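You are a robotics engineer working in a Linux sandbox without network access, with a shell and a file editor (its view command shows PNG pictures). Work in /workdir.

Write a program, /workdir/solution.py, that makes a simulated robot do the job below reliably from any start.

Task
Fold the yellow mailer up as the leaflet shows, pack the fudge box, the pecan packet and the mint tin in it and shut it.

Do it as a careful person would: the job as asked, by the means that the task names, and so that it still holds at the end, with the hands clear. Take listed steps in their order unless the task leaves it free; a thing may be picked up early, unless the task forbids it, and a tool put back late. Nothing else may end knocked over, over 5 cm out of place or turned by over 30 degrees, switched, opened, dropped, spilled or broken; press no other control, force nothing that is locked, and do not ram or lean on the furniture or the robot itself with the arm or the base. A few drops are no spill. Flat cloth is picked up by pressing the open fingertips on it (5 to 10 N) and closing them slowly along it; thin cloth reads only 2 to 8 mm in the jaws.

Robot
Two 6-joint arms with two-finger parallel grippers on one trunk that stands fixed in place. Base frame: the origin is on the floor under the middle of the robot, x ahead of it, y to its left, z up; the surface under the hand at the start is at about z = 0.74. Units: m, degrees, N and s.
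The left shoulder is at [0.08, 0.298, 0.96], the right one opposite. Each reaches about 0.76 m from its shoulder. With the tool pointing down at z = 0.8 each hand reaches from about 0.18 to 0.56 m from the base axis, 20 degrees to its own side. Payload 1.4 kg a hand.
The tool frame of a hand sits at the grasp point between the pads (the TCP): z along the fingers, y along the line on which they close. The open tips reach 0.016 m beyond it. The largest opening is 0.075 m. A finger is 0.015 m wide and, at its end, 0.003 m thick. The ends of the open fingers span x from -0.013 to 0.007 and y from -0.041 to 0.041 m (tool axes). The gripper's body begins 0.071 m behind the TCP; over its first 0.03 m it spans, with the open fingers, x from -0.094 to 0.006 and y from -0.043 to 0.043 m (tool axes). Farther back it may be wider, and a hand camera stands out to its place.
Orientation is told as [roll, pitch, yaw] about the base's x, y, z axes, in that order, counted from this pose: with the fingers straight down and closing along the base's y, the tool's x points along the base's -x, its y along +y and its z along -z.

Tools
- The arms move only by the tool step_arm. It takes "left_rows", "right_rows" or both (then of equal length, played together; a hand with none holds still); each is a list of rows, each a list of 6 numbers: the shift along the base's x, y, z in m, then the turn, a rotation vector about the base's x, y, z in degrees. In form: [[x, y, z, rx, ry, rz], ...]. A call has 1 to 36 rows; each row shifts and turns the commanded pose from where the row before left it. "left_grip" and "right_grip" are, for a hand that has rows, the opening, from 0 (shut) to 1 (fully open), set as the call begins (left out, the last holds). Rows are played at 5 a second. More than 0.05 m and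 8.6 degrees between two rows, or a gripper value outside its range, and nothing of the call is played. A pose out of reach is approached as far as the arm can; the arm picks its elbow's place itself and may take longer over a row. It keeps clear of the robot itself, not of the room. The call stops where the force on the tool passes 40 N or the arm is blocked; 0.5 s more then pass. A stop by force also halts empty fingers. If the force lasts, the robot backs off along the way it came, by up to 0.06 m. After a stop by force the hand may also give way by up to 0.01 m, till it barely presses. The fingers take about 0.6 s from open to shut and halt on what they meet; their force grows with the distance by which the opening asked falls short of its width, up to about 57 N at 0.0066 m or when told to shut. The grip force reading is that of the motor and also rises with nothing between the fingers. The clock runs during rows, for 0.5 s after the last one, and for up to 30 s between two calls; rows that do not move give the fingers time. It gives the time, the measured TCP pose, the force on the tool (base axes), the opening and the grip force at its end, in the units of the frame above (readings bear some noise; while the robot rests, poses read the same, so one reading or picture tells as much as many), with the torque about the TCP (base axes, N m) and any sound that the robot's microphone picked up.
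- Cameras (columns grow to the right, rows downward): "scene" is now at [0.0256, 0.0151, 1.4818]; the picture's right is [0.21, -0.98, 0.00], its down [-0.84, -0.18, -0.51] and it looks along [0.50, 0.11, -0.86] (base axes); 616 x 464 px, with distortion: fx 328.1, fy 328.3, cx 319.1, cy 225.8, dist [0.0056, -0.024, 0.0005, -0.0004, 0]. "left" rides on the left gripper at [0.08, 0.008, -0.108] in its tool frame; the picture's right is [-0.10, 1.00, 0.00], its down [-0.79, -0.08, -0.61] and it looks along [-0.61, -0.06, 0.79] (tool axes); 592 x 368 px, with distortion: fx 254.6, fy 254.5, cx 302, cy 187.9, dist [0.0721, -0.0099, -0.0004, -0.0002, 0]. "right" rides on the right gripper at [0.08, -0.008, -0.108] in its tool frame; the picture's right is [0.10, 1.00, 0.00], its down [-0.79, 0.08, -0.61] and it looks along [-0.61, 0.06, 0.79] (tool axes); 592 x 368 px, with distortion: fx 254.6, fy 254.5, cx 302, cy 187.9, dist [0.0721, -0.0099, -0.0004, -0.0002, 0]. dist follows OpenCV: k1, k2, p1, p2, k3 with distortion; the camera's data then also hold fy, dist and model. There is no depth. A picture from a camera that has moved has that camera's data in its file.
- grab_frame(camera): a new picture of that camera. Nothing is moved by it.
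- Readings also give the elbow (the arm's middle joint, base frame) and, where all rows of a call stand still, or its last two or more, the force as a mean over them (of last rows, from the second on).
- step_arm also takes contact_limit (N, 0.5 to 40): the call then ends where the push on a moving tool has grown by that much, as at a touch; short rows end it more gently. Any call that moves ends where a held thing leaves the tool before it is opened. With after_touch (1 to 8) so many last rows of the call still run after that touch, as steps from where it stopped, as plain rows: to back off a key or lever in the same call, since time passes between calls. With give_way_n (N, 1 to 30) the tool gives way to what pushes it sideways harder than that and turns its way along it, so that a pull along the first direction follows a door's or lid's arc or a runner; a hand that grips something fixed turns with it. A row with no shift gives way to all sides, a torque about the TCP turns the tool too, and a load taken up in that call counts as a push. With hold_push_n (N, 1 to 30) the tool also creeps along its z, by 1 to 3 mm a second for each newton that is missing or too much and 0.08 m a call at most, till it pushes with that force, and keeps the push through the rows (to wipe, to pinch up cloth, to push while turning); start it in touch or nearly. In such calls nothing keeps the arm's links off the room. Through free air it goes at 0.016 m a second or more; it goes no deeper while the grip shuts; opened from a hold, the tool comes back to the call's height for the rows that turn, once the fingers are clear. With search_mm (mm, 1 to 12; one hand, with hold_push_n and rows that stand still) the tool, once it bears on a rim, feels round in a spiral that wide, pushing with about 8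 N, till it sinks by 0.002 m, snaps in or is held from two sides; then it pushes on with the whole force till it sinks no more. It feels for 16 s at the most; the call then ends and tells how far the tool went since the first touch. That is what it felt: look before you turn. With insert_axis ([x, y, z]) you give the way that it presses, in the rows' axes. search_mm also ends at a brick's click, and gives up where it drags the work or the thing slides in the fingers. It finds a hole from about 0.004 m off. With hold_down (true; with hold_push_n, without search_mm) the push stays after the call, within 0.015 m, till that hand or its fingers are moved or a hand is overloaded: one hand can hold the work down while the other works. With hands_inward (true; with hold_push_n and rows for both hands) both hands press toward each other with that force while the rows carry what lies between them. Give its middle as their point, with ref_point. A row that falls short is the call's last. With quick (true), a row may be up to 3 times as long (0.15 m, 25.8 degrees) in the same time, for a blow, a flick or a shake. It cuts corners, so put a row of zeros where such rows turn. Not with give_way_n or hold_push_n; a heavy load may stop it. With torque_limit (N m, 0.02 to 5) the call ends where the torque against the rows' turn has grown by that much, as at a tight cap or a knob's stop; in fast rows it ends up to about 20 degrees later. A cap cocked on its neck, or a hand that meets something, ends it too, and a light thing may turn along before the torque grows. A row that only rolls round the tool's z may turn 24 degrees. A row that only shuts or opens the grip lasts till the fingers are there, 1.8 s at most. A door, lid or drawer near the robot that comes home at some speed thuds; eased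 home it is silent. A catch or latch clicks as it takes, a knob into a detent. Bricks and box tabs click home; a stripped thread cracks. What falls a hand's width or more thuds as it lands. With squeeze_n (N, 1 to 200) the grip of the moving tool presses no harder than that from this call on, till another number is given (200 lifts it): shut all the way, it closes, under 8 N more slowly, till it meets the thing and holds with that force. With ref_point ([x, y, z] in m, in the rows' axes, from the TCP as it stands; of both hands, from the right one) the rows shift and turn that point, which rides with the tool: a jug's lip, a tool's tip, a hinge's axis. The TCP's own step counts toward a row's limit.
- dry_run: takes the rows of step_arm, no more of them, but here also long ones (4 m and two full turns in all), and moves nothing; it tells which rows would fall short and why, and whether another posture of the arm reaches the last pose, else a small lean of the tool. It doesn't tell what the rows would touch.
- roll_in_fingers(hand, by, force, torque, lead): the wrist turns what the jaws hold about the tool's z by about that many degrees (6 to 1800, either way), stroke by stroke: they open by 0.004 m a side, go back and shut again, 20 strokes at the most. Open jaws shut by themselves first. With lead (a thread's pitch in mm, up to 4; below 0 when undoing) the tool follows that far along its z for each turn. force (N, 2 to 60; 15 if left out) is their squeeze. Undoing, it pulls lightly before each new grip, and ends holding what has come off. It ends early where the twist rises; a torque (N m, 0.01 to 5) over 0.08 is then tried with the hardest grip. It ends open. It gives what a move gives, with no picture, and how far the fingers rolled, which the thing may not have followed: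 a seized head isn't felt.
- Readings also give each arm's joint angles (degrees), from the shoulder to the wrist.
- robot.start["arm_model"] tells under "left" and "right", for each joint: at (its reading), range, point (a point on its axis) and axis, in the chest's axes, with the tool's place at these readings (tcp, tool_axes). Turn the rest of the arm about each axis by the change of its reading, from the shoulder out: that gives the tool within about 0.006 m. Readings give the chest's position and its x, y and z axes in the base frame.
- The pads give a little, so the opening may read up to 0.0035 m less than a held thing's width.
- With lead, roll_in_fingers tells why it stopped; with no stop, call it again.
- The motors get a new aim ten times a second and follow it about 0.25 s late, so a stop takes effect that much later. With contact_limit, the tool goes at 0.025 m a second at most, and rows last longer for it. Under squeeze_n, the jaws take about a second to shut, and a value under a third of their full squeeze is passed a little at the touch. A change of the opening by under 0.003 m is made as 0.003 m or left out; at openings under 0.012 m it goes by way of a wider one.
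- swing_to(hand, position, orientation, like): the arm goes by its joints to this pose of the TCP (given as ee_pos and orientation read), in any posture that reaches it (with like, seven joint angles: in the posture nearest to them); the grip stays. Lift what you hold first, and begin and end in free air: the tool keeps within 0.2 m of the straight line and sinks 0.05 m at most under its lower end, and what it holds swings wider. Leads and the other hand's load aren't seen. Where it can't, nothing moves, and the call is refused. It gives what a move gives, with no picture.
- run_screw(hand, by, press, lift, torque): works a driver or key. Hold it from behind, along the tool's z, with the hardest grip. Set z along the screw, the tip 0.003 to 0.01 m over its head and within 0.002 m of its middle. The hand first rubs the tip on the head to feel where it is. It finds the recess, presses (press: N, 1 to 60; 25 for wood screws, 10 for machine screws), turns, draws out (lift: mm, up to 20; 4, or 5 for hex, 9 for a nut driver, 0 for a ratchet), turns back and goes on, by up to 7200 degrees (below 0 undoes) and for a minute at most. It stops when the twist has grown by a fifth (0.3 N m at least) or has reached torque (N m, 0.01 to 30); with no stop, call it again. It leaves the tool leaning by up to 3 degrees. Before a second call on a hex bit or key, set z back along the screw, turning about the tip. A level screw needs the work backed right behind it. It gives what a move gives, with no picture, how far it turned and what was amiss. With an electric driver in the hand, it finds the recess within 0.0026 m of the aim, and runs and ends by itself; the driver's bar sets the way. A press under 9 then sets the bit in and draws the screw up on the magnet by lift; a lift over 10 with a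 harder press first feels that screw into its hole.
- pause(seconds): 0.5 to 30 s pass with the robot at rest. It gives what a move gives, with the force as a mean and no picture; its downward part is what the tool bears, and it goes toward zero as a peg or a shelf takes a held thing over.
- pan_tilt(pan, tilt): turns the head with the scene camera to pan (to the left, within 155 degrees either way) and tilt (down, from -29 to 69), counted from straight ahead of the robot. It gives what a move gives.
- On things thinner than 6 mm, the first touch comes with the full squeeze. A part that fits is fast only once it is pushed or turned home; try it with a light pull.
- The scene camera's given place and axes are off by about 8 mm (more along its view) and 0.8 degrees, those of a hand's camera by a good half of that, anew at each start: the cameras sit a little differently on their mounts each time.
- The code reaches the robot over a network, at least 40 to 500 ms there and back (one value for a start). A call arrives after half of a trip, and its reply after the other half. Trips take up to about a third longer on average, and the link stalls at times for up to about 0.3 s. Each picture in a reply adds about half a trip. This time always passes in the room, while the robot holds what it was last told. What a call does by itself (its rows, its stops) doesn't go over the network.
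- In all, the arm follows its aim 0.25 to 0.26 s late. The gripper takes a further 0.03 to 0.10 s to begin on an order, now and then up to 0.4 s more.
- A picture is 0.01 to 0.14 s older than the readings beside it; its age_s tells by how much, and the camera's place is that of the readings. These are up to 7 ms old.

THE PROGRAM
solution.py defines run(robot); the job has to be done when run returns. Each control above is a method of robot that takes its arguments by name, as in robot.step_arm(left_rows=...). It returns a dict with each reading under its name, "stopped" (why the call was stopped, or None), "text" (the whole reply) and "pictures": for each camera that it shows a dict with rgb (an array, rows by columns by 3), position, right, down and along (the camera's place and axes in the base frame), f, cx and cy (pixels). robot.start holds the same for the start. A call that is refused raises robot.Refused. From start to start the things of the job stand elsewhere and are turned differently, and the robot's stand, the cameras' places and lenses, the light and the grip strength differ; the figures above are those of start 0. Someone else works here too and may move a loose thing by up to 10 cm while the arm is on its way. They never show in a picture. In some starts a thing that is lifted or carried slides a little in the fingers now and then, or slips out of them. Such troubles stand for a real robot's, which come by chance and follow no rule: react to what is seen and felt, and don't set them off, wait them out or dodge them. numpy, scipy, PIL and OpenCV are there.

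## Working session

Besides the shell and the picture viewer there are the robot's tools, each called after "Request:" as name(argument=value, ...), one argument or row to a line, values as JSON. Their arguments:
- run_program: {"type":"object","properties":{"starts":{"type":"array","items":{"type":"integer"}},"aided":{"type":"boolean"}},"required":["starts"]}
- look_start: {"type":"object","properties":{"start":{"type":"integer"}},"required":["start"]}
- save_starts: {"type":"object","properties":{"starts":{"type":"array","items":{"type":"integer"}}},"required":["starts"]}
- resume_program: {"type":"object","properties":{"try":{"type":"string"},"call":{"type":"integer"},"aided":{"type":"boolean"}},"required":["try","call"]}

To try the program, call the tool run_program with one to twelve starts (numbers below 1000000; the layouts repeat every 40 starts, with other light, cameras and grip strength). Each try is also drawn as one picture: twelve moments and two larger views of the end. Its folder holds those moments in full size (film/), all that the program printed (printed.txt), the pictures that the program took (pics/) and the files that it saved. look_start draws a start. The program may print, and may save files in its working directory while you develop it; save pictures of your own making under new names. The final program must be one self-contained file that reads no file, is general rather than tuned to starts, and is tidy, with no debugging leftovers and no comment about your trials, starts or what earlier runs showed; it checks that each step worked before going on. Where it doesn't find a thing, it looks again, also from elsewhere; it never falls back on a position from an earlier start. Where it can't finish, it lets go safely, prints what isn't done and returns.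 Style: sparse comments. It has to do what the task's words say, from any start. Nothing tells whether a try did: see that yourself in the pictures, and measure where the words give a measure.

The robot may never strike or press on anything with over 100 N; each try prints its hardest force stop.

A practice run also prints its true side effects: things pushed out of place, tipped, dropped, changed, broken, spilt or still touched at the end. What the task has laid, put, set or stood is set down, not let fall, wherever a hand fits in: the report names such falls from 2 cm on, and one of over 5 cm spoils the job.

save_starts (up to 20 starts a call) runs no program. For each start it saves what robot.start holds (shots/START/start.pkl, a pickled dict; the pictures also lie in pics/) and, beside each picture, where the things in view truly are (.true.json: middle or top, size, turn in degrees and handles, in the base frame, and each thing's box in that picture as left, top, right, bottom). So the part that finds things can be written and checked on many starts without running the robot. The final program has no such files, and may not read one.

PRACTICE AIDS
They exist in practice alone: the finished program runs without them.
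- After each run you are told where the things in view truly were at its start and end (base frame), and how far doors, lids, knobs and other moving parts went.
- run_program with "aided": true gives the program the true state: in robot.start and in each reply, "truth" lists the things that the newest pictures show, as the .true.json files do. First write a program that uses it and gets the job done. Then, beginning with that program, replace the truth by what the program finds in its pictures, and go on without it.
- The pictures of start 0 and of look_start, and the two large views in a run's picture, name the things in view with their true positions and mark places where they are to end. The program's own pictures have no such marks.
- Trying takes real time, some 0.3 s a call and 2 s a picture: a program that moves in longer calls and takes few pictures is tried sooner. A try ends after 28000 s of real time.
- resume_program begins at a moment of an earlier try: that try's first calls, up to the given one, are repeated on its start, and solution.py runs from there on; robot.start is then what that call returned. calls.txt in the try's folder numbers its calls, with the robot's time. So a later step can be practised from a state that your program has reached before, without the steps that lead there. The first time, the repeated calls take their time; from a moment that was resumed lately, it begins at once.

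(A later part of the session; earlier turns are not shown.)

View /workdir/tmp/c.png

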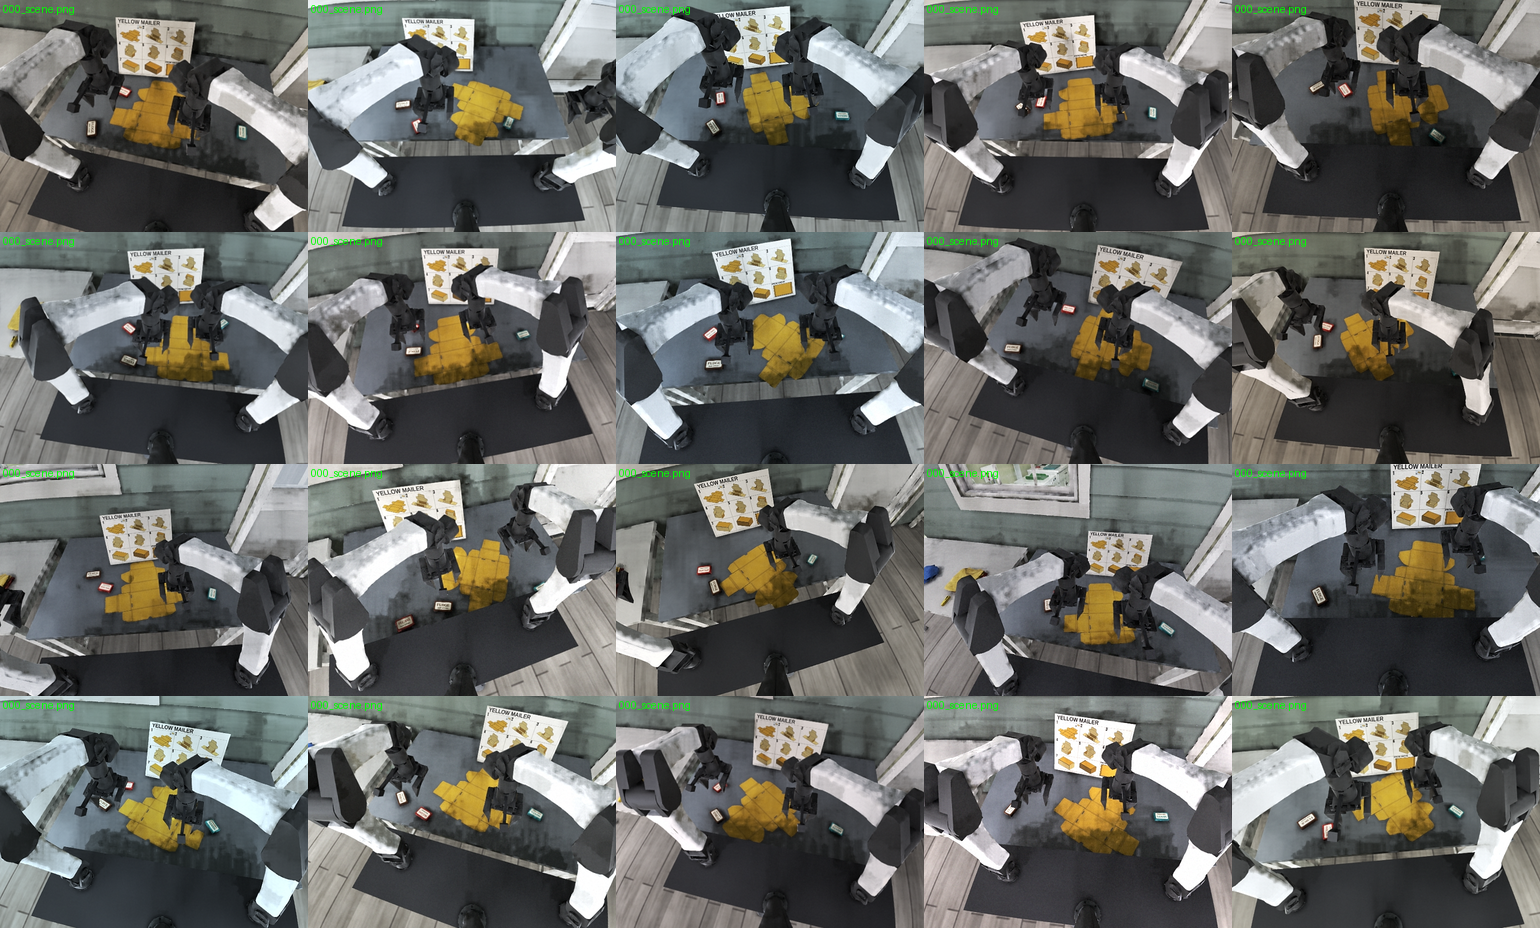

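View /workdir/tmp/c2.png

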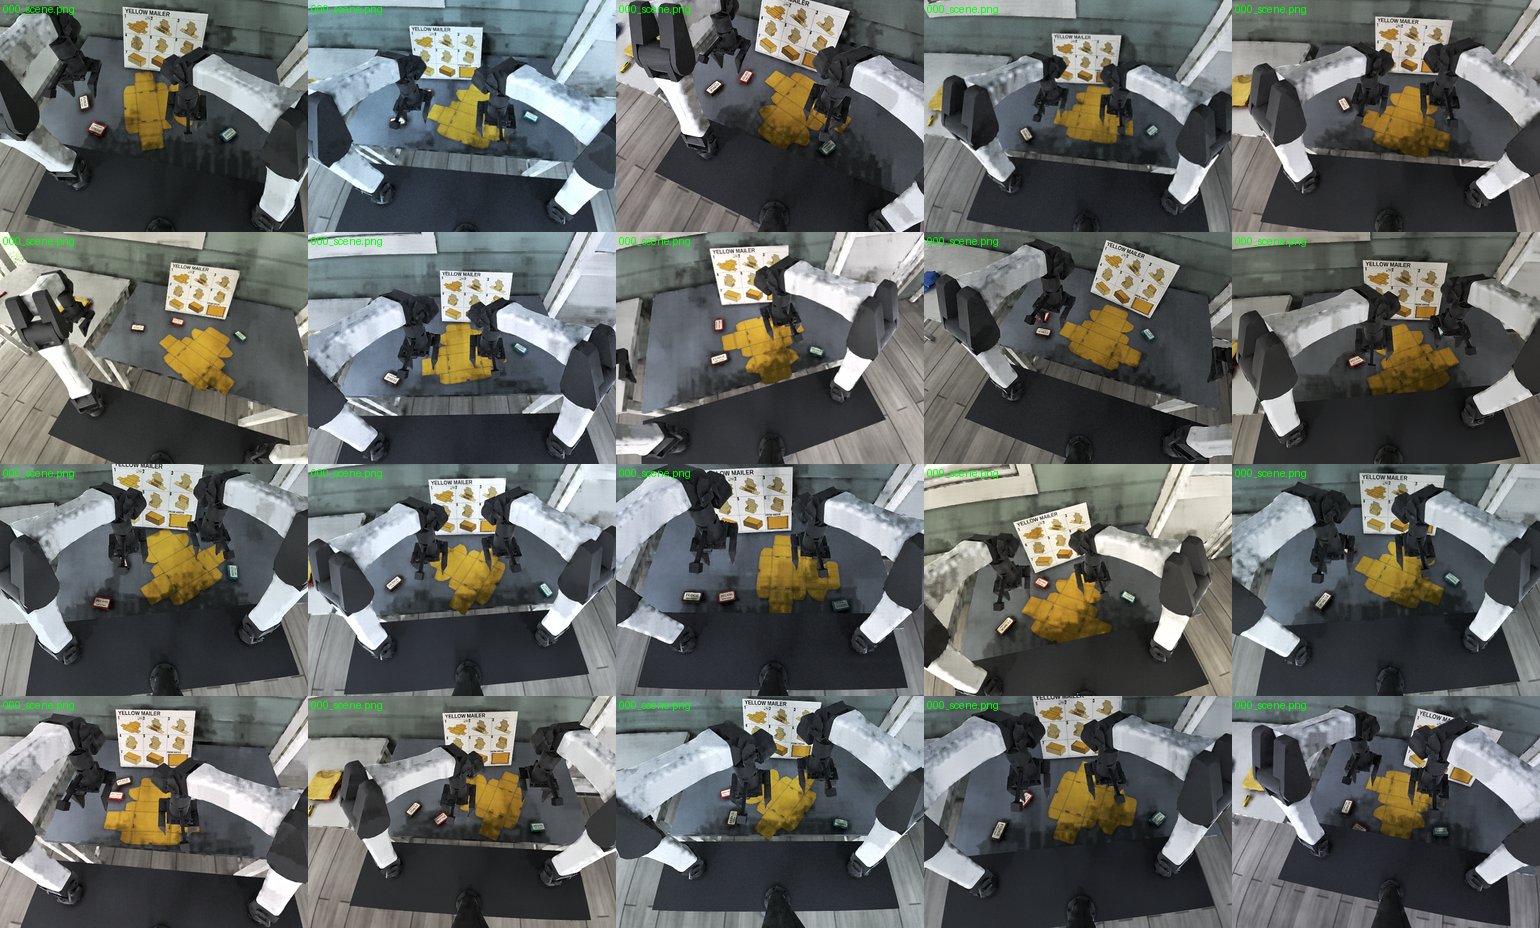

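```bash
cd /workdir; ls; wc -l *.py; cat core.py
```

```text
__pycache__
core.py
dbg.py
dev.py
dev2.py
fake.py
geo.py
kin.py
model.py
mont.py
old
pics
runs
see.py
shots
sight.py
solution.py
start0
steps.py
tmp
vis0.py
  260 core.py
   56 dbg.py
  124 dev.py
   90 dev2.py
   28 fake.py
   43 geo.py
   37 kin.py
   54 model.py
   15 mont.py
  197 see.py
  118 sight.py
   73 solution.py
  388 steps.py
   22 vis0.py
 1505 total
import re

import cv2
import numpy as np
from scipy.spatial.transform import Rotation

LEFT, RIGHT = 'left', 'right'
HANDS = (LEFT, RIGHT)
OTHER = {LEFT: RIGHT, RIGHT: LEFT}
SIGN = {LEFT: -1, RIGHT: 1}
X, Y, Z = np.eye(3)
DOWN = np.diag([-1., 1., -1.])
TIP = np.array([-.002, 0, .016])
JOINTS = [0, 1, 3, 4, 5, 6]
FRICTION = np.radians([.28, 1.05, .82, .7, .7, .75])
STIFFNESS = np.array([80, 80, 80, 10, 10, 10.])


class Trouble(Exception):
    pass


class OutOfReach(Trouble):
    pass


def cos(deg):
    return np.cos(np.radians(deg))


def sin(deg):
    return np.sin(np.radians(deg))


def wrap(deg, period=360):
    return (deg + period / 2) % period - period / 2


def unit(v):
    return np.asarray(v, float) / np.linalg.norm(v)


def rotation(v):
    return cv2.Rodrigues(np.asarray(v, float))[0]


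def turn(axis, deg):
    return rotation(np.radians(deg) * np.asarray(axis, float))


def rotvec(R):
    v = np.array([R[2, 1] - R[1, 2], R[0, 2] - R[2, 0], R[1, 0] - R[0, 1]]) / 2
    s = np.linalg.norm(v)
    return v if s < 1e-9 else v * np.arctan2(s, (np.trace(R) - 1) / 2) / s


class Chain:
    """An arm's kinematics; error holds its joints' offsets and the shift and turn of its shoulder."""

    def __init__(self, start, name, error=np.zeros(12)):
        model = start['arm_model'][name]
        chest = np.array(start['chest axes']).T
        C, shoulder = rotation(error[9:]) @ chest, np.array(model['point'][0])
        origin = start['chest position'] + chest @ shoulder + error[6:9]
        self.q0 = np.radians(np.array(model['at'])[JOINTS]) - error[:6]
        self.low, self.high = np.radians(np.array(model['range'])[JOINTS]).T
        self.points = (np.array(model['point'])[JOINTS] - shoulder) @ C.T + origin
        self.axes = [unit(C @ a) for a in np.array(model['axis'])[JOINTS]]
        self.R0 = Rotation.from_matrix(C @ np.array(model['tool_axes']).T).as_matrix()
        self.tip0 = C @ (model['tcp'] - shoulder) + origin + self.R0 @ TIP

    def forward(self, q):
        R, t, axes, points = np.eye(3), np.zeros(3), [], []
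        for axis, point, angle in zip(self.axes, self.points, q - self.q0):
            axes.append(R @ axis)
            points.append(R @ point + t)
            R = R @ rotation(axis * angle)
            t = points[-1] - R @ point
        tip = R @ self.tip0 + t
        return tip, R @ self.R0, np.array(axes), np.cross(axes, tip - points)

    def solve(self, tip, R, q, slack=0., weight=.2):
        low, high = self.low - slack, self.high + slack
        for _ in range(40):
            p, Rq, axes, levers = self.forward(q)
            error = np.r_[tip - p, weight * rotvec(R @ Rq.T)]
            J = np.hstack([levers, weight * axes])
            for _ in range(3):
                dq = np.linalg.solve(J @ J.T + 1e-5 * np.eye(6), J @ error)
                stuck = (q <= low) & (dq < 0) | (q >= high) & (dq > 0)
                if not stuck.any():
                    break
                J[stuck] = 0
            if error @ error < 1e-10 or np.abs(dq).max() < 1e-5:
                break
            q = np.clip(q + dq * min(1, .4 / np.abs(dq).max()), low, high)
        return q, np.linalg.norm(error)

    def nearly(self, tip, R, q):
        """A posture that reaches the point, with the hand turned a little otherwise where it has to be."""
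        exact, error = self.solve(tip, R, q)
        if error > 5e-4:
            exact, error = self.solve(tip, R, q, -.02, .02)
        if error > .005:
            raise OutOfReach(f'a hand cannot reach {np.round(tip, 3)}')
        return exact


class Arm:
    """One arm as its motors read and as it really stands, and the aim that it was last given."""

    def __init__(self, start, name):
        self.name = name
        self.read = self.real = Chain(start, name)
        self.bias = np.zeros(3)
        self.rest(start)

    def rest(self, reply):
        self.command, self.q, self.drag, self.force = self.pose(reply), self.joints(reply), np.zeros(6), np.zeros(6)

    def pose(self, reply):
        R = Rotation.from_euler('xyz', reply[self.name + '_orientation'], degrees=True).as_matrix() @ DOWN
        return np.array(reply[self.name + '_ee_pos']), R

    def joints(self, reply):
        p, R = self.pose(reply)
        return self.read.solve(p + R @ TIP, R, np.radians(np.array(reply[self.name + '_joint angles'])[JOINTS]), .1)[0]

    def place(self, q=None):
        return self.real.forward(self.q if q is None else q)[:2]

    def posture(self, tip, R):
        for seed in (self.q, np.radians([0, 40, 80, 40, 90, 0]), np.radians([0, 40, 60, 40, 90 + 40 * SIGN[self.name], 0])):
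            q, error = self.real.solve(tip, R, seed)
            if error < 5e-4:
                return q
        raise OutOfReach(f'the {self.name} hand cannot reach {np.round(tip, 3)}')

    def room(self, q):
        """How far a posture is from the joints' ends in degrees, and from the robot's body in like measure."""
        tip, R = self.place(q)
        wrist, camera = tip - .2 * R[:, 2], tip + R @ [.083, 0, -.128]
        gaps = tip[0] - .21, wrist[0] - .185, camera[0] - .14, np.linalg.norm((wrist - self.real.points[0])[:2]) - .175
        return min(np.degrees(np.r_[q - self.real.low, self.real.high - q, q[2] - .4, 1.1 + SIGN[self.name] * q[0]]).min(), 400 * min(gaps))

    def margin(self, poses):
        try:
            q, least = self.posture(*poses[0][:2]), 90
        except OutOfReach:
            return -1
        for pose in poses:
            q, error = self.real.solve(*pose[:2], q)
            least = min(least, self.room(q) if error < 5e-4 else -1)
        return least

    def aim(self, q, drag, force):
        """The TCP command that holds posture q against the joints' friction and pushes with this force."""
        axes, levers = self.real.forward(q)[2:]
        J = np.hstack([levers, axes])
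        q = q + FRICTION * drag + J @ force / STIFFNESS + levers @ np.linalg.solve(levers.T @ levers + 1e-4 * np.eye(3), self.bias)
        tip, R = self.read.forward(np.clip(q, self.read.low + .002, self.read.high - .002))[:2]
        return tip - R @ TIP, R


class Body:
    """Moves the fingertips along waypoints (tip, axes, force); None keeps what was."""

    def __init__(self, robot):
        self.robot = robot
        self.reply = robot.start
        self.loaded = False
        self.arm = {h: Arm(robot.start, h) for h in HANDS}

    def call(self, name, **args):
        reply = getattr(self.robot, name)(**args)
        self.reply = {**self.reply, **reply}
        return self.reply

    def felt(self, hand):
        arm = self.arm[hand]
        return arm.place(arm.joints(self.reply))

    def tip(self, hand):
        return self.felt(hand)[0]

    def settle(self, *hands):
        """In free air: adds to the aim what the fingertips are short of it."""
        for h in hands:
            arm = self.arm[h]
            arm.bias = np.clip(arm.bias + arm.place()[0] - self.tip(h), -.012, .012)

    def trace(self, hand, waypoints, step):
        arm = self.arm[hand]
        q, (tip, R), force, track = arm.q, arm.place(), arm.force, []
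        for waypoint in waypoints:
            goal = [old if new is None else np.array(new, float) for new, old in zip(list(waypoint) + [None] * 2, (tip, R, force))]
            swing, goal[2] = rotvec(goal[1] @ R.T), np.r_[goal[2], 0, 0, 0][:6]
            n = int(max(np.linalg.norm(goal[0] - tip) / step, np.linalg.norm(swing) / .1, np.linalg.norm(goal[2] - force) / 3) - .01) + 1
            for u in np.arange(1, n + 1) / n:
                q = arm.real.nearly(tip + u * (goal[0] - tip), rotation(u * swing) @ R, q)
                track.append((q, force + u * (goal[2] - force)))
            tip, R, force = goal
        return track

    def move(self, hand, *waypoints, step=.03, hold=0, **options):
        return self.play({hand: self.trace(hand, waypoints, step)}, hold, **{(f'{hand}_grip' if k == 'grip' else k): v for k, v in options.items()})

    def swing(self, hand, tip, R, shift=0):
        """The way to a pose, or to a place so far from it, by the joints, as a track."""
        arm = self.arm[hand]
        goal = arm.real.nearly(tip + shift, R, arm.posture(tip, R))
        start, R0 = arm.place()
        n = int(max(np.abs(goal - arm.q).max() / .13, np.linalg.norm(tip + shift - start) / .04, np.linalg.norm(rotvec(R @ R0.T)) / .12)) + 1
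        return [(arm.q + (goal - arm.q) * k / n, np.zeros(6)) for k in range(1, n + 1)]

    def glide(self, hand, tip, R):
        """Like a swing, but the fingertips keep to the straight line."""
        arm, track = self.arm[hand], self.swing(hand, tip, R)
        line = np.linspace(arm.place()[0], tip, len(track) + 1)[1:]
        return [(arm.real.nearly(point, arm.place(q)[1], q), force) for point, (q, force) in zip(line, track)]

    def play(self, tracks, hold=0, **options):
        length = max(map(len, tracks.values())) + hold
        states = {h: [(self.arm[h].q, self.arm[h].drag, self.arm[h].force, self.arm[h].command)] for h in tracks}
        for i in range(length):
            new = {}
            for h, track in tracks.items():
                q, force = track[min(i, len(track) - 1)]
                last = states[h][-1]
                drag = np.clip(last[1] + (q - last[0]) / np.radians(.15), -1, 1)
                p, R = self.arm[h].aim(q, drag, force)
                new[h] = q, drag, force, p - last[3][0], rotvec(R @ last[3][1].T)
            parts = int(max(max(np.linalg.norm(s[3]) / .049, np.linalg.norm(s[4]) / .146) for s in new.values())) + 1
            for h, (q, drag, force, shift, swing) in new.items():
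                for _ in range(parts):
                    p, R = states[h][-1][3]
                    states[h].append((q, drag, force, (p + shift / parts, rotation(swing / parts) @ R)))
        count = len(next(iter(states.values()))) - 1
        for first in range(0, count, 36):
            last = min(first + 36, count)
            for h, track in states.items():
                poses = [s[3] for s in track[first:last + 1]]
                options[h + '_rows'] = [np.r_[b[0] - a[0], np.degrees(rotvec(b[1] @ a[1].T))].tolist() for a, b in zip(poses, poses[1:])]
                arm = self.arm[h]
                arm.q, arm.drag, arm.force, arm.command = track[last]
            self.call('step_arm', **options)
            short, slipped = 'out of reach' in self.reply['text'], re.search(r'row (\d+).*left the tool', self.reply['text'])
            if slipped and not self.loaded:
                done = min(first + int(slipped[1]), count)
                for h, track in states.items():
                    arm = self.arm[h]
                    arm.q, arm.drag, arm.force, arm.command = *track[done][:3], arm.pose(self.reply)
                return self.play({h: [(s[0], s[2]) for s in track[done:]] for h, track in states.items()}, **options)
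            if short or self.reply['stopped']:
                for h in tracks:
                    self.arm[h].rest(self.reply)
                if short or 'contact_limit' not in options:
                    raise Trouble(self.reply['stopped'] or 'a move fell short')
                break
        return self.reply
```

```bash
cd /workdir; cat see.py; cat sight.py
```

```text
from core import *
from scipy.ndimage import map_coordinates

TABLE = .74
MM = .001
HALF = 1.35
FINGER = (0, .01, .002), (.05, .052, .02), (.075, .105, .035), (.095, .105, .04)


def mirrored(half):
    return half + [(-x, y) for x, y in half[::-1]]


def make_panels():
    """Each panel's parent, a point and the direction of its crease, and its outline, in mm on the flat blank."""
    panels = {
        'base': (None, (0, 0), X, mirrored([(93.4, -54), (93.4, 54)])),
        'front': ('base', (0, -54), -X, mirrored([(4, -108.6), (9, -112.5), (11, -119), (90, -119), (90, -54)])),
        'back': ('base', (0, 54), X, mirrored([(90, 54), (90, 119)])),
        'lid': ('back', (0, 119), X, mirrored([(82, 119), (82, 223.7)])),
        'flap': ('lid', (0, 223.7), X, mirrored([(77, 223.7), (77, 264), (74.6, 273), (68, 279.4), (59, 281.8)]))}
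    ear = [(90, 57), (136, 57), (138.3, 60), (138.3, 104), (116, 117), (90, 117.5)]
    wing = [(82, 121), (95, 124), (110, 134), (125, 150), (137.7, 168), (137.7, 199), (82, 216.5)]
    for side, s in SIGN.items():
        for name, parent, outline in (
                ('front ear', 'front', [(x, -y) for x, y in ear]), ('back ear', 'back', ear), ('wing', 'lid', wing),
                ('wall', 'base', [(93.4, -55.4), (158.3, -55.4), (158.3, 55.4), (93.4, 55.4)]),
                ('rim', side + ' wall', [(158.3, -50.8), (165.1, -50.8), (165.1, 50.8), (158.3, 50.8)]),
                ('liner', side + ' rim', [(165.1, -50.8), (228, -49.5), (228, 49.5), (165.1, 50.8)])):
            panels[f'{side} {name}'] = parent, (s * outline[0][0], 0), -s * Y, [(s * x, y) for x, y in outline]
    for name, (parent, point, axis, outline) in panels.items():
        order = 1 if cv2.contourArea(np.float32(outline), True) > 0 else -1
        panels[name] = parent, np.r_[point, 0.], axis, np.c_[outline[::order], np.zeros(len(outline))]
    return panels


PANELS = make_panels()


def fold(angles):
    """Each panel's axes and origin in the mailer's frame."""
    frames = {'base': (np.eye(3), HALF * Z)}
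    for name, (parent, point, axis, _) in PANELS.items():
        if parent:
            (R, t), bend = frames[parent], turn(axis, angles.get(name, 0))
            frames[name] = R @ bend, t + R @ (point - bend @ point)
    return frames


def border(outline, step=4):
    """Points along an outline, with the outward directions."""
    points, normals = [], []
    for a, b in zip(outline, np.roll(outline, -1, 0)):
        n = max(1, int(np.linalg.norm(b - a) / step))
        points += [a + (b - a) * (k + .5) / n for k in range(n)]
        normals += [np.cross(unit(b - a), Z)] * n
    return np.array(points), np.array(normals)


BORDERS = {name: border(panel[3]) for name, panel in PANELS.items()}


def least_squares(residuals, x, rounds=3):
    for _ in range(rounds):
        r = residuals(x)
        J = np.array([residuals(x + 1e-5 * e) - r for e in np.eye(len(x))]).T / 1e-5
        w = (1 + r ** 2 / 4) ** -.5
        x = x - np.linalg.lstsq(J * w[:, None], r * w, rcond=None)[0]
    return x


class View:
    """A picture with its camera."""

    def __init__(self, picture):
        self.rgb = picture['rgb']
        self.p = np.array(picture['position'], float)
        self.R = Rotation.from_matrix(np.array([picture[k] for k in ('right', 'down', 'along')]).T).as_matrix()
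        self.told = self.p, self.R
        self.K = np.array([[picture['f'], 0, picture['cx']], [0, picture.get('fy', picture['f']), picture['cy']], [0, 0, 1.]])
        self.dist = np.array(picture.get('dist', [0] * 5), float)
        r, g, b = np.moveaxis(self.rgb.astype(np.float32), 2, 0)
        self.yellow = np.minimum(r, 1.4 * g) - b
        self.share = self.yellow / (np.maximum(r, g) + 12)
        self.hidden = np.zeros(r.shape, np.uint8)

    def project(self, points):
        c = (points - self.p) @ self.R
        x, y = np.moveaxis(c[..., :2] / np.maximum(c[..., 2:], .001), -1, 0)
        k1, k2, p1, p2, k3 = self.dist
        r = np.minimum(x * x + y * y, 3)
        gain = 1 + r * (k1 + r * (k2 + r * k3))
        bent = np.stack([x * gain + 2 * p1 * x * y + p2 * (r + 2 * x * x), y * gain + 2 * p2 * x * y + p1 * (r + 2 * y * y)], -1)
        return np.clip(bent * np.diag(self.K)[:2] + self.K[:2, 2], -3000, 3000)

    def on_plane(self, pixels, z):
        flat = cv2.undistortPoints(np.array(pixels, float).reshape(-1, 1, 2), self.K, self.dist).reshape(-1, 2)
        rays = np.c_[flat, np.ones(len(flat))] @ self.R.T
        return self.p + rays * (z - self.p[2]) / rays[:, 2:]

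    def sample(self, image, pixels, outside=0):
        return map_coordinates(image, [pixels[..., 1], pixels[..., 0]], order=1, cval=outside, output=np.float32)

    def clear(self, pixels):
        return self.sample(self.hidden, pixels, 1) == 0

    def hide_hand(self, tip, R, width, margin=8):
        mask = np.zeros_like(self.hidden)
        parts = [[(x, y, -up) for up in (.078, .11) for x in (-.105, .006) for y in (-.055, .055)]]
        for s in (-1, 1):
            parts.append([point for up, back, thick in FINGER for point in ((.005, s * width / 2, -up), (.005, s * (width / 2 + thick), -up), (-back, s * width / 2, -up))])
        for part in parts:
            cv2.fillConvexPoly(mask, cv2.convexHull(np.int32(self.project(tip + np.array(part) @ R.T))), 1)
        self.hidden |= cv2.dilate(mask, np.ones((2 * margin + 1,) * 2))

    def apex(self, near):
        """Where a fingertip ends in front of the card, close to that pixel."""
        u, v = np.meshgrid(near[0] + np.arange(-30, 30, .25), near[1] + np.arange(-26, 26, .25))
        yellow = self.sample(self.yellow, np.stack([u, v], -1))
        card = self.sample(self.share, np.stack([u, v], -1)) > .45
        if card.mean() < .5:
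            return None
        level = cv2.blur(yellow * card, (41, 41)) / (cv2.blur(np.float32(card), (41, 41)) + 1e-6)
        labels = cv2.connectedComponents(np.uint8(yellow <= np.maximum(.55 * level, 15)))[1]
        finger = labels == np.bincount(labels[-1][labels[-1] > 0], minlength=2)[1:].argmax() + 1
        if not finger.any():
            return None
        top = v[finger].min()
        end, stem = finger & (v < top + 1.5), finger & (abs(v - top - 6) < .5)
        if top < v.min() + 2 or not stem.any() or np.ptp(u[stem]) > 14 or abs(u[stem].mean() - u[end].mean()) > 4:
            return None
        return np.array([u[end].mean(), top])


def flat_shape(yaw, cell=4, size=300):
    image = np.zeros((2 * size // cell + 1,) * 2, np.float32)
    for panel in PANELS.values():
        cv2.fillPoly(image, [np.int32((panel[3] @ turn(Z, yaw).T + size)[:, :2] / cell * 16)], 1, shift=4)
    return image


def find_blank(view, middle, reach, yaws, cell=4):
    """The place and turn at which the flat blank covers the yellow best, and the share of it that is seen yellow."""
    span = MM * cell * np.arange(-((reach + 300) // cell), (reach + 300) // cell + 1)
    x, y = np.meshgrid(middle[0] + span, middle[1] + span)
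    pixels = view.project(np.stack([x, y, np.full(x.shape, TABLE + .0027)], -1))
    evidence = np.float32(np.where(view.sample(view.share, pixels) > .42, 1, -.4) * view.clear(pixels))
    best = -np.inf,
    for yaw in yaws:
        shape = flat_shape(yaw, cell)
        _, score, _, (i, j) = cv2.minMaxLoc(cv2.matchTemplate(evidence, shape, cv2.TM_CCORR))
        best = max(best, (score / shape.sum(), x[0, i + 300 // cell], y[j + 300 // cell, 0], yaw))
    return np.array([best[1], best[2], TABLE]), best[3], best[0]


def flat_outline():
    shape = flat_shape(0, 1)
    points, normals = map(np.concatenate, zip(*BORDERS.values()))
    outside = [shape[tuple(np.int32(np.round(points + d * normals + 300))[:, 1::-1].T)] == 0 for d in (2, 4, 6)]
    free = np.all(outside, 0)
    return points[free] + 2 * HALF * Z, normals[free]


OUTLINE = flat_outline()


def match_outline(view, points, normals, reach):
    """For points of the card's outline: the nearby edge of the yellow, its direction, and which were found."""
    pixels = view.project(points)
    along = view.project(points + MM * np.cross(Z, normals)) - pixels
    scale = np.linalg.norm(along, axis=1) + 1e-9
    across = along[:, ::-1] * [1, -1] / scale[:, None]
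    across *= np.sign(((view.project(points + MM * normals) - pixels) * across).sum(1))[:, None]
    steps = np.arange(-reach - 3, reach + 3.1, .5)
    line = pixels[:, None] + across[:, None] * steps[:, None]
    yellow, share = view.sample(view.yellow, line), view.sample(view.share, line)
    rows = np.arange(len(points))[:, None]
    window = (yellow[:, 4:-8] - yellow[:, 8:-4]).argmax(1)[:, None] + np.arange(1, 12)
    slope = yellow[rows, window]
    offset = steps[window[:, 0]] + .5 * np.clip((slope - slope[:, -1:]) / (slope[:, :1] - slope[:, -1:] + .001), 0, 1).sum(1) - .25
    found = (share[rows, window][:, 0] > .45) & (share[rows, window][:, -1] < .3) & view.clear(line[rows, window]).all(1) & view.clear(pixels)
    return pixels + across * offset[:, None], across * np.sqrt(np.minimum(scale, 1))[:, None], found


def place_camera(view, t, R):
    """Moves the camera to where it sees the flat blank as pictured; tells how much of the outline fits."""
    points, normals = t + MM * OUTLINE[0] @ R.T, OUTLINE[1] @ R.T
    p, axes, x = view.p, view.R, np.zeros(6)

    def residuals(x):
        view.p, view.R = p + .02 * x[:3], rotation(.05 * x[3:]) @ axes
        return np.r_[((view.project(points[found]) - edge[found]) * across[found]).sum(1) / max(.5, reach / 4), x]
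    for reach in (20, 20, 12, 8, 4, 3):
        edge, across, found = match_outline(view, points, normals, reach)
        x = least_squares(residuals, x)
        misfit = residuals(x)[:-6]
    return int((abs(misfit) < 2.5).sum())
from see import *


def hand_axes(back, camera):
    """Tool axes from the direction fingertip to wrist and the side on which the camera is to be."""
    z = -unit(back)
    x = unit(camera - z * (z @ camera))
    return np.array([x, np.cross(z, x), z]).T


def slope(elevation, azimuth):
    return np.array([cos(elevation) * cos(azimuth), cos(elevation) * sin(azimuth), sin(elevation)])


class Sight(Body):
    """Keeps the mailer's frame (t, R), and fits the arms and cameras to pictures of the flat blank."""

    def __init__(self, robot):
        super().__init__(robot)
        self.start = {key: robot.start[key] for key in ('arm_model', 'chest axes', 'chest position')}
        self.error = {h: np.zeros(18) for h in HANDS}
        self.shots, self.layings, self.scene_error = [], [], (np.zeros(3), np.eye(3))

    def mount(self, hand, error):
        """A hand camera's place and axes, seen from the fingertips."""
        s = -SIGN[hand]
        along = unit([-.609, -.06 * s, .791])
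        right = unit(np.cross([-.787, -.078 * s, -.612], along))
        return [.08, .0078 * s, -.1083] - TIP + error[12:15], rotation(error[15:]) @ np.array([right, np.cross(along, right), along]).T

    def look(self, camera):
        view = View(self.call('grab_frame', camera=camera)['pictures'][camera])
        if camera == 'scene':
            view.p, view.R = view.p + self.scene_error[0], self.scene_error[1] @ view.R
            return view
        arm = self.arm[camera]
        place, axes = self.mount(camera, np.zeros(18))
        view.q = arm.read.solve(view.p - view.R @ axes.T @ place, view.R @ axes.T, arm.joints(self.reply), .1)[0]
        view.tip, view.tool = arm.place(view.q)
        place, axes = self.mount(camera, self.error[camera])
        view.p, view.R = view.tip + view.tool @ place, view.tool @ axes
        return view

    def away(self, *hands):
        for h in hands or HANDS:
            self.arm[h].bias = np.zeros(3)
        self.play({h: self.swing(h, np.array([.25, -SIGN[h] * .45, 1.]), turn(Y, -20) @ DOWN) for h in hands or HANDS})

    def vantage(self, hand, target, back, camera, distance):
        """A pose from which the hand's camera sees the target past the fingertips."""
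        R = hand_axes(back, camera)
        tip = target - distance * R @ unit([-.082, 0, .124])
        return tip, R

    def shoot(self, hand):
        view, width = self.look(hand), self.reply[hand + '_grip_width']
        corners = [np.array([.0065, s * (width / 2 + .001), 0]) for s in ((-1, 1) if width > .01 else (0,))]
        tips = [(corner, view.apex(view.project(view.tip + view.tool @ corner))) for corner in corners]
        view.hide_hand(view.tip, view.tool, width)
        t, yaw, _ = find_blank(view, self.t, 48, self.yaw() + np.arange(-8, 9, 2))
        R = turn(Z, yaw)
        if place_camera(view, t, R) < 80:
            return False
        self.shots.append(dict(hand=hand, q=view.q, laying=len(self.layings) - 1, p=R.T @ (view.p - t), R=R.T @ view.R,
                               lens=(view.K, view.dist), tips=[tip for tip in tips if tip[1] is not None]))
        self.adjust()
        return True

    def yaw(self):
        return np.degrees(np.arctan2(self.R[1, 0], self.R[0, 0]))

    def adjust(self):
        spread = np.r_[[.035] * 6, [.003] * 3, [.009] * 3, [.007] * 3, [.008] * 3]
        lens = View.__new__(View)

        def unpack(x):
            errors = dict(zip(HANDS, x[:36].reshape(2, 18) * spread))
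            return errors, [(t + [.02 * a, .02 * b, 0], turn(Z, yaw + 3 * c)) for (t, yaw), (a, b, c) in zip(self.layings, x[36:].reshape(-1, 3))]

        def residuals(x):
            errors, layings = unpack(x)
            chains, parts = {h: Chain(self.start, h, errors[h][:12]) for h in HANDS}, [x / 1.5]
            for shot in self.shots:
                tip, tool = chains[shot['hand']].forward(shot['q'])[:2]
                t, R = layings[shot['laying']]
                (lens.p, lens.R), (lens.K, lens.dist) = self.mount(shot['hand'], errors[shot['hand']]), shot['lens']
                seen = R @ shot['R'] @ lens.R.T
                parts += [(t + R @ shot['p'] - seen @ lens.p - tip) / .002, rotvec(seen @ tool.T) / .008]
                parts += [(lens.project(corner) - pixel) / .7 for corner, pixel in shot['tips']]
            return np.concatenate(parts)
        self.error, layings = unpack(least_squares(residuals, np.zeros(36 + 3 * len(self.layings)), 5))
        self.t, self.R = layings[-1]
        for h in HANDS:
            self.arm[h].real = Chain(self.start, h, self.error[h][:12])

    def survey(self, poses):
        """Finds the flat blank from above, then fits both arms and all cameras to it."""
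        self.away()
        scene = self.look('scene')
        self.t, yaw, share = find_blank(scene, (.42, 0), 320, range(0, 360, 4))
        if share < .7:
            raise Trouble('the flat mailer is not in sight')
        self.R = turn(Z, yaw)
        self.layings.append((self.t, yaw))
        for hand in HANDS:
            s = -SIGN[hand]
            for elevation, azimuth, camera, distance in poses:
                for pull in (0, .04, .08, .12):
                    target = self.t + self.R @ [0, .02, 0] + pull * unit((self.arm[hand].real.points[0] - self.t) * [1, 1, 0])
                    try:
                        self.play({hand: self.swing(hand, *self.vantage(hand, target, slope(elevation, s * azimuth), slope(0, s * camera), distance))}, 3, **{hand + '_grip': 1})
                    except OutOfReach:
                        continue
                    self.shoot(hand)
                    break
            self.away(hand)
        place_camera(scene, self.t, self.R)
        self.scene_error = scene.p - scene.told[0], scene.R @ scene.told[1].T
```

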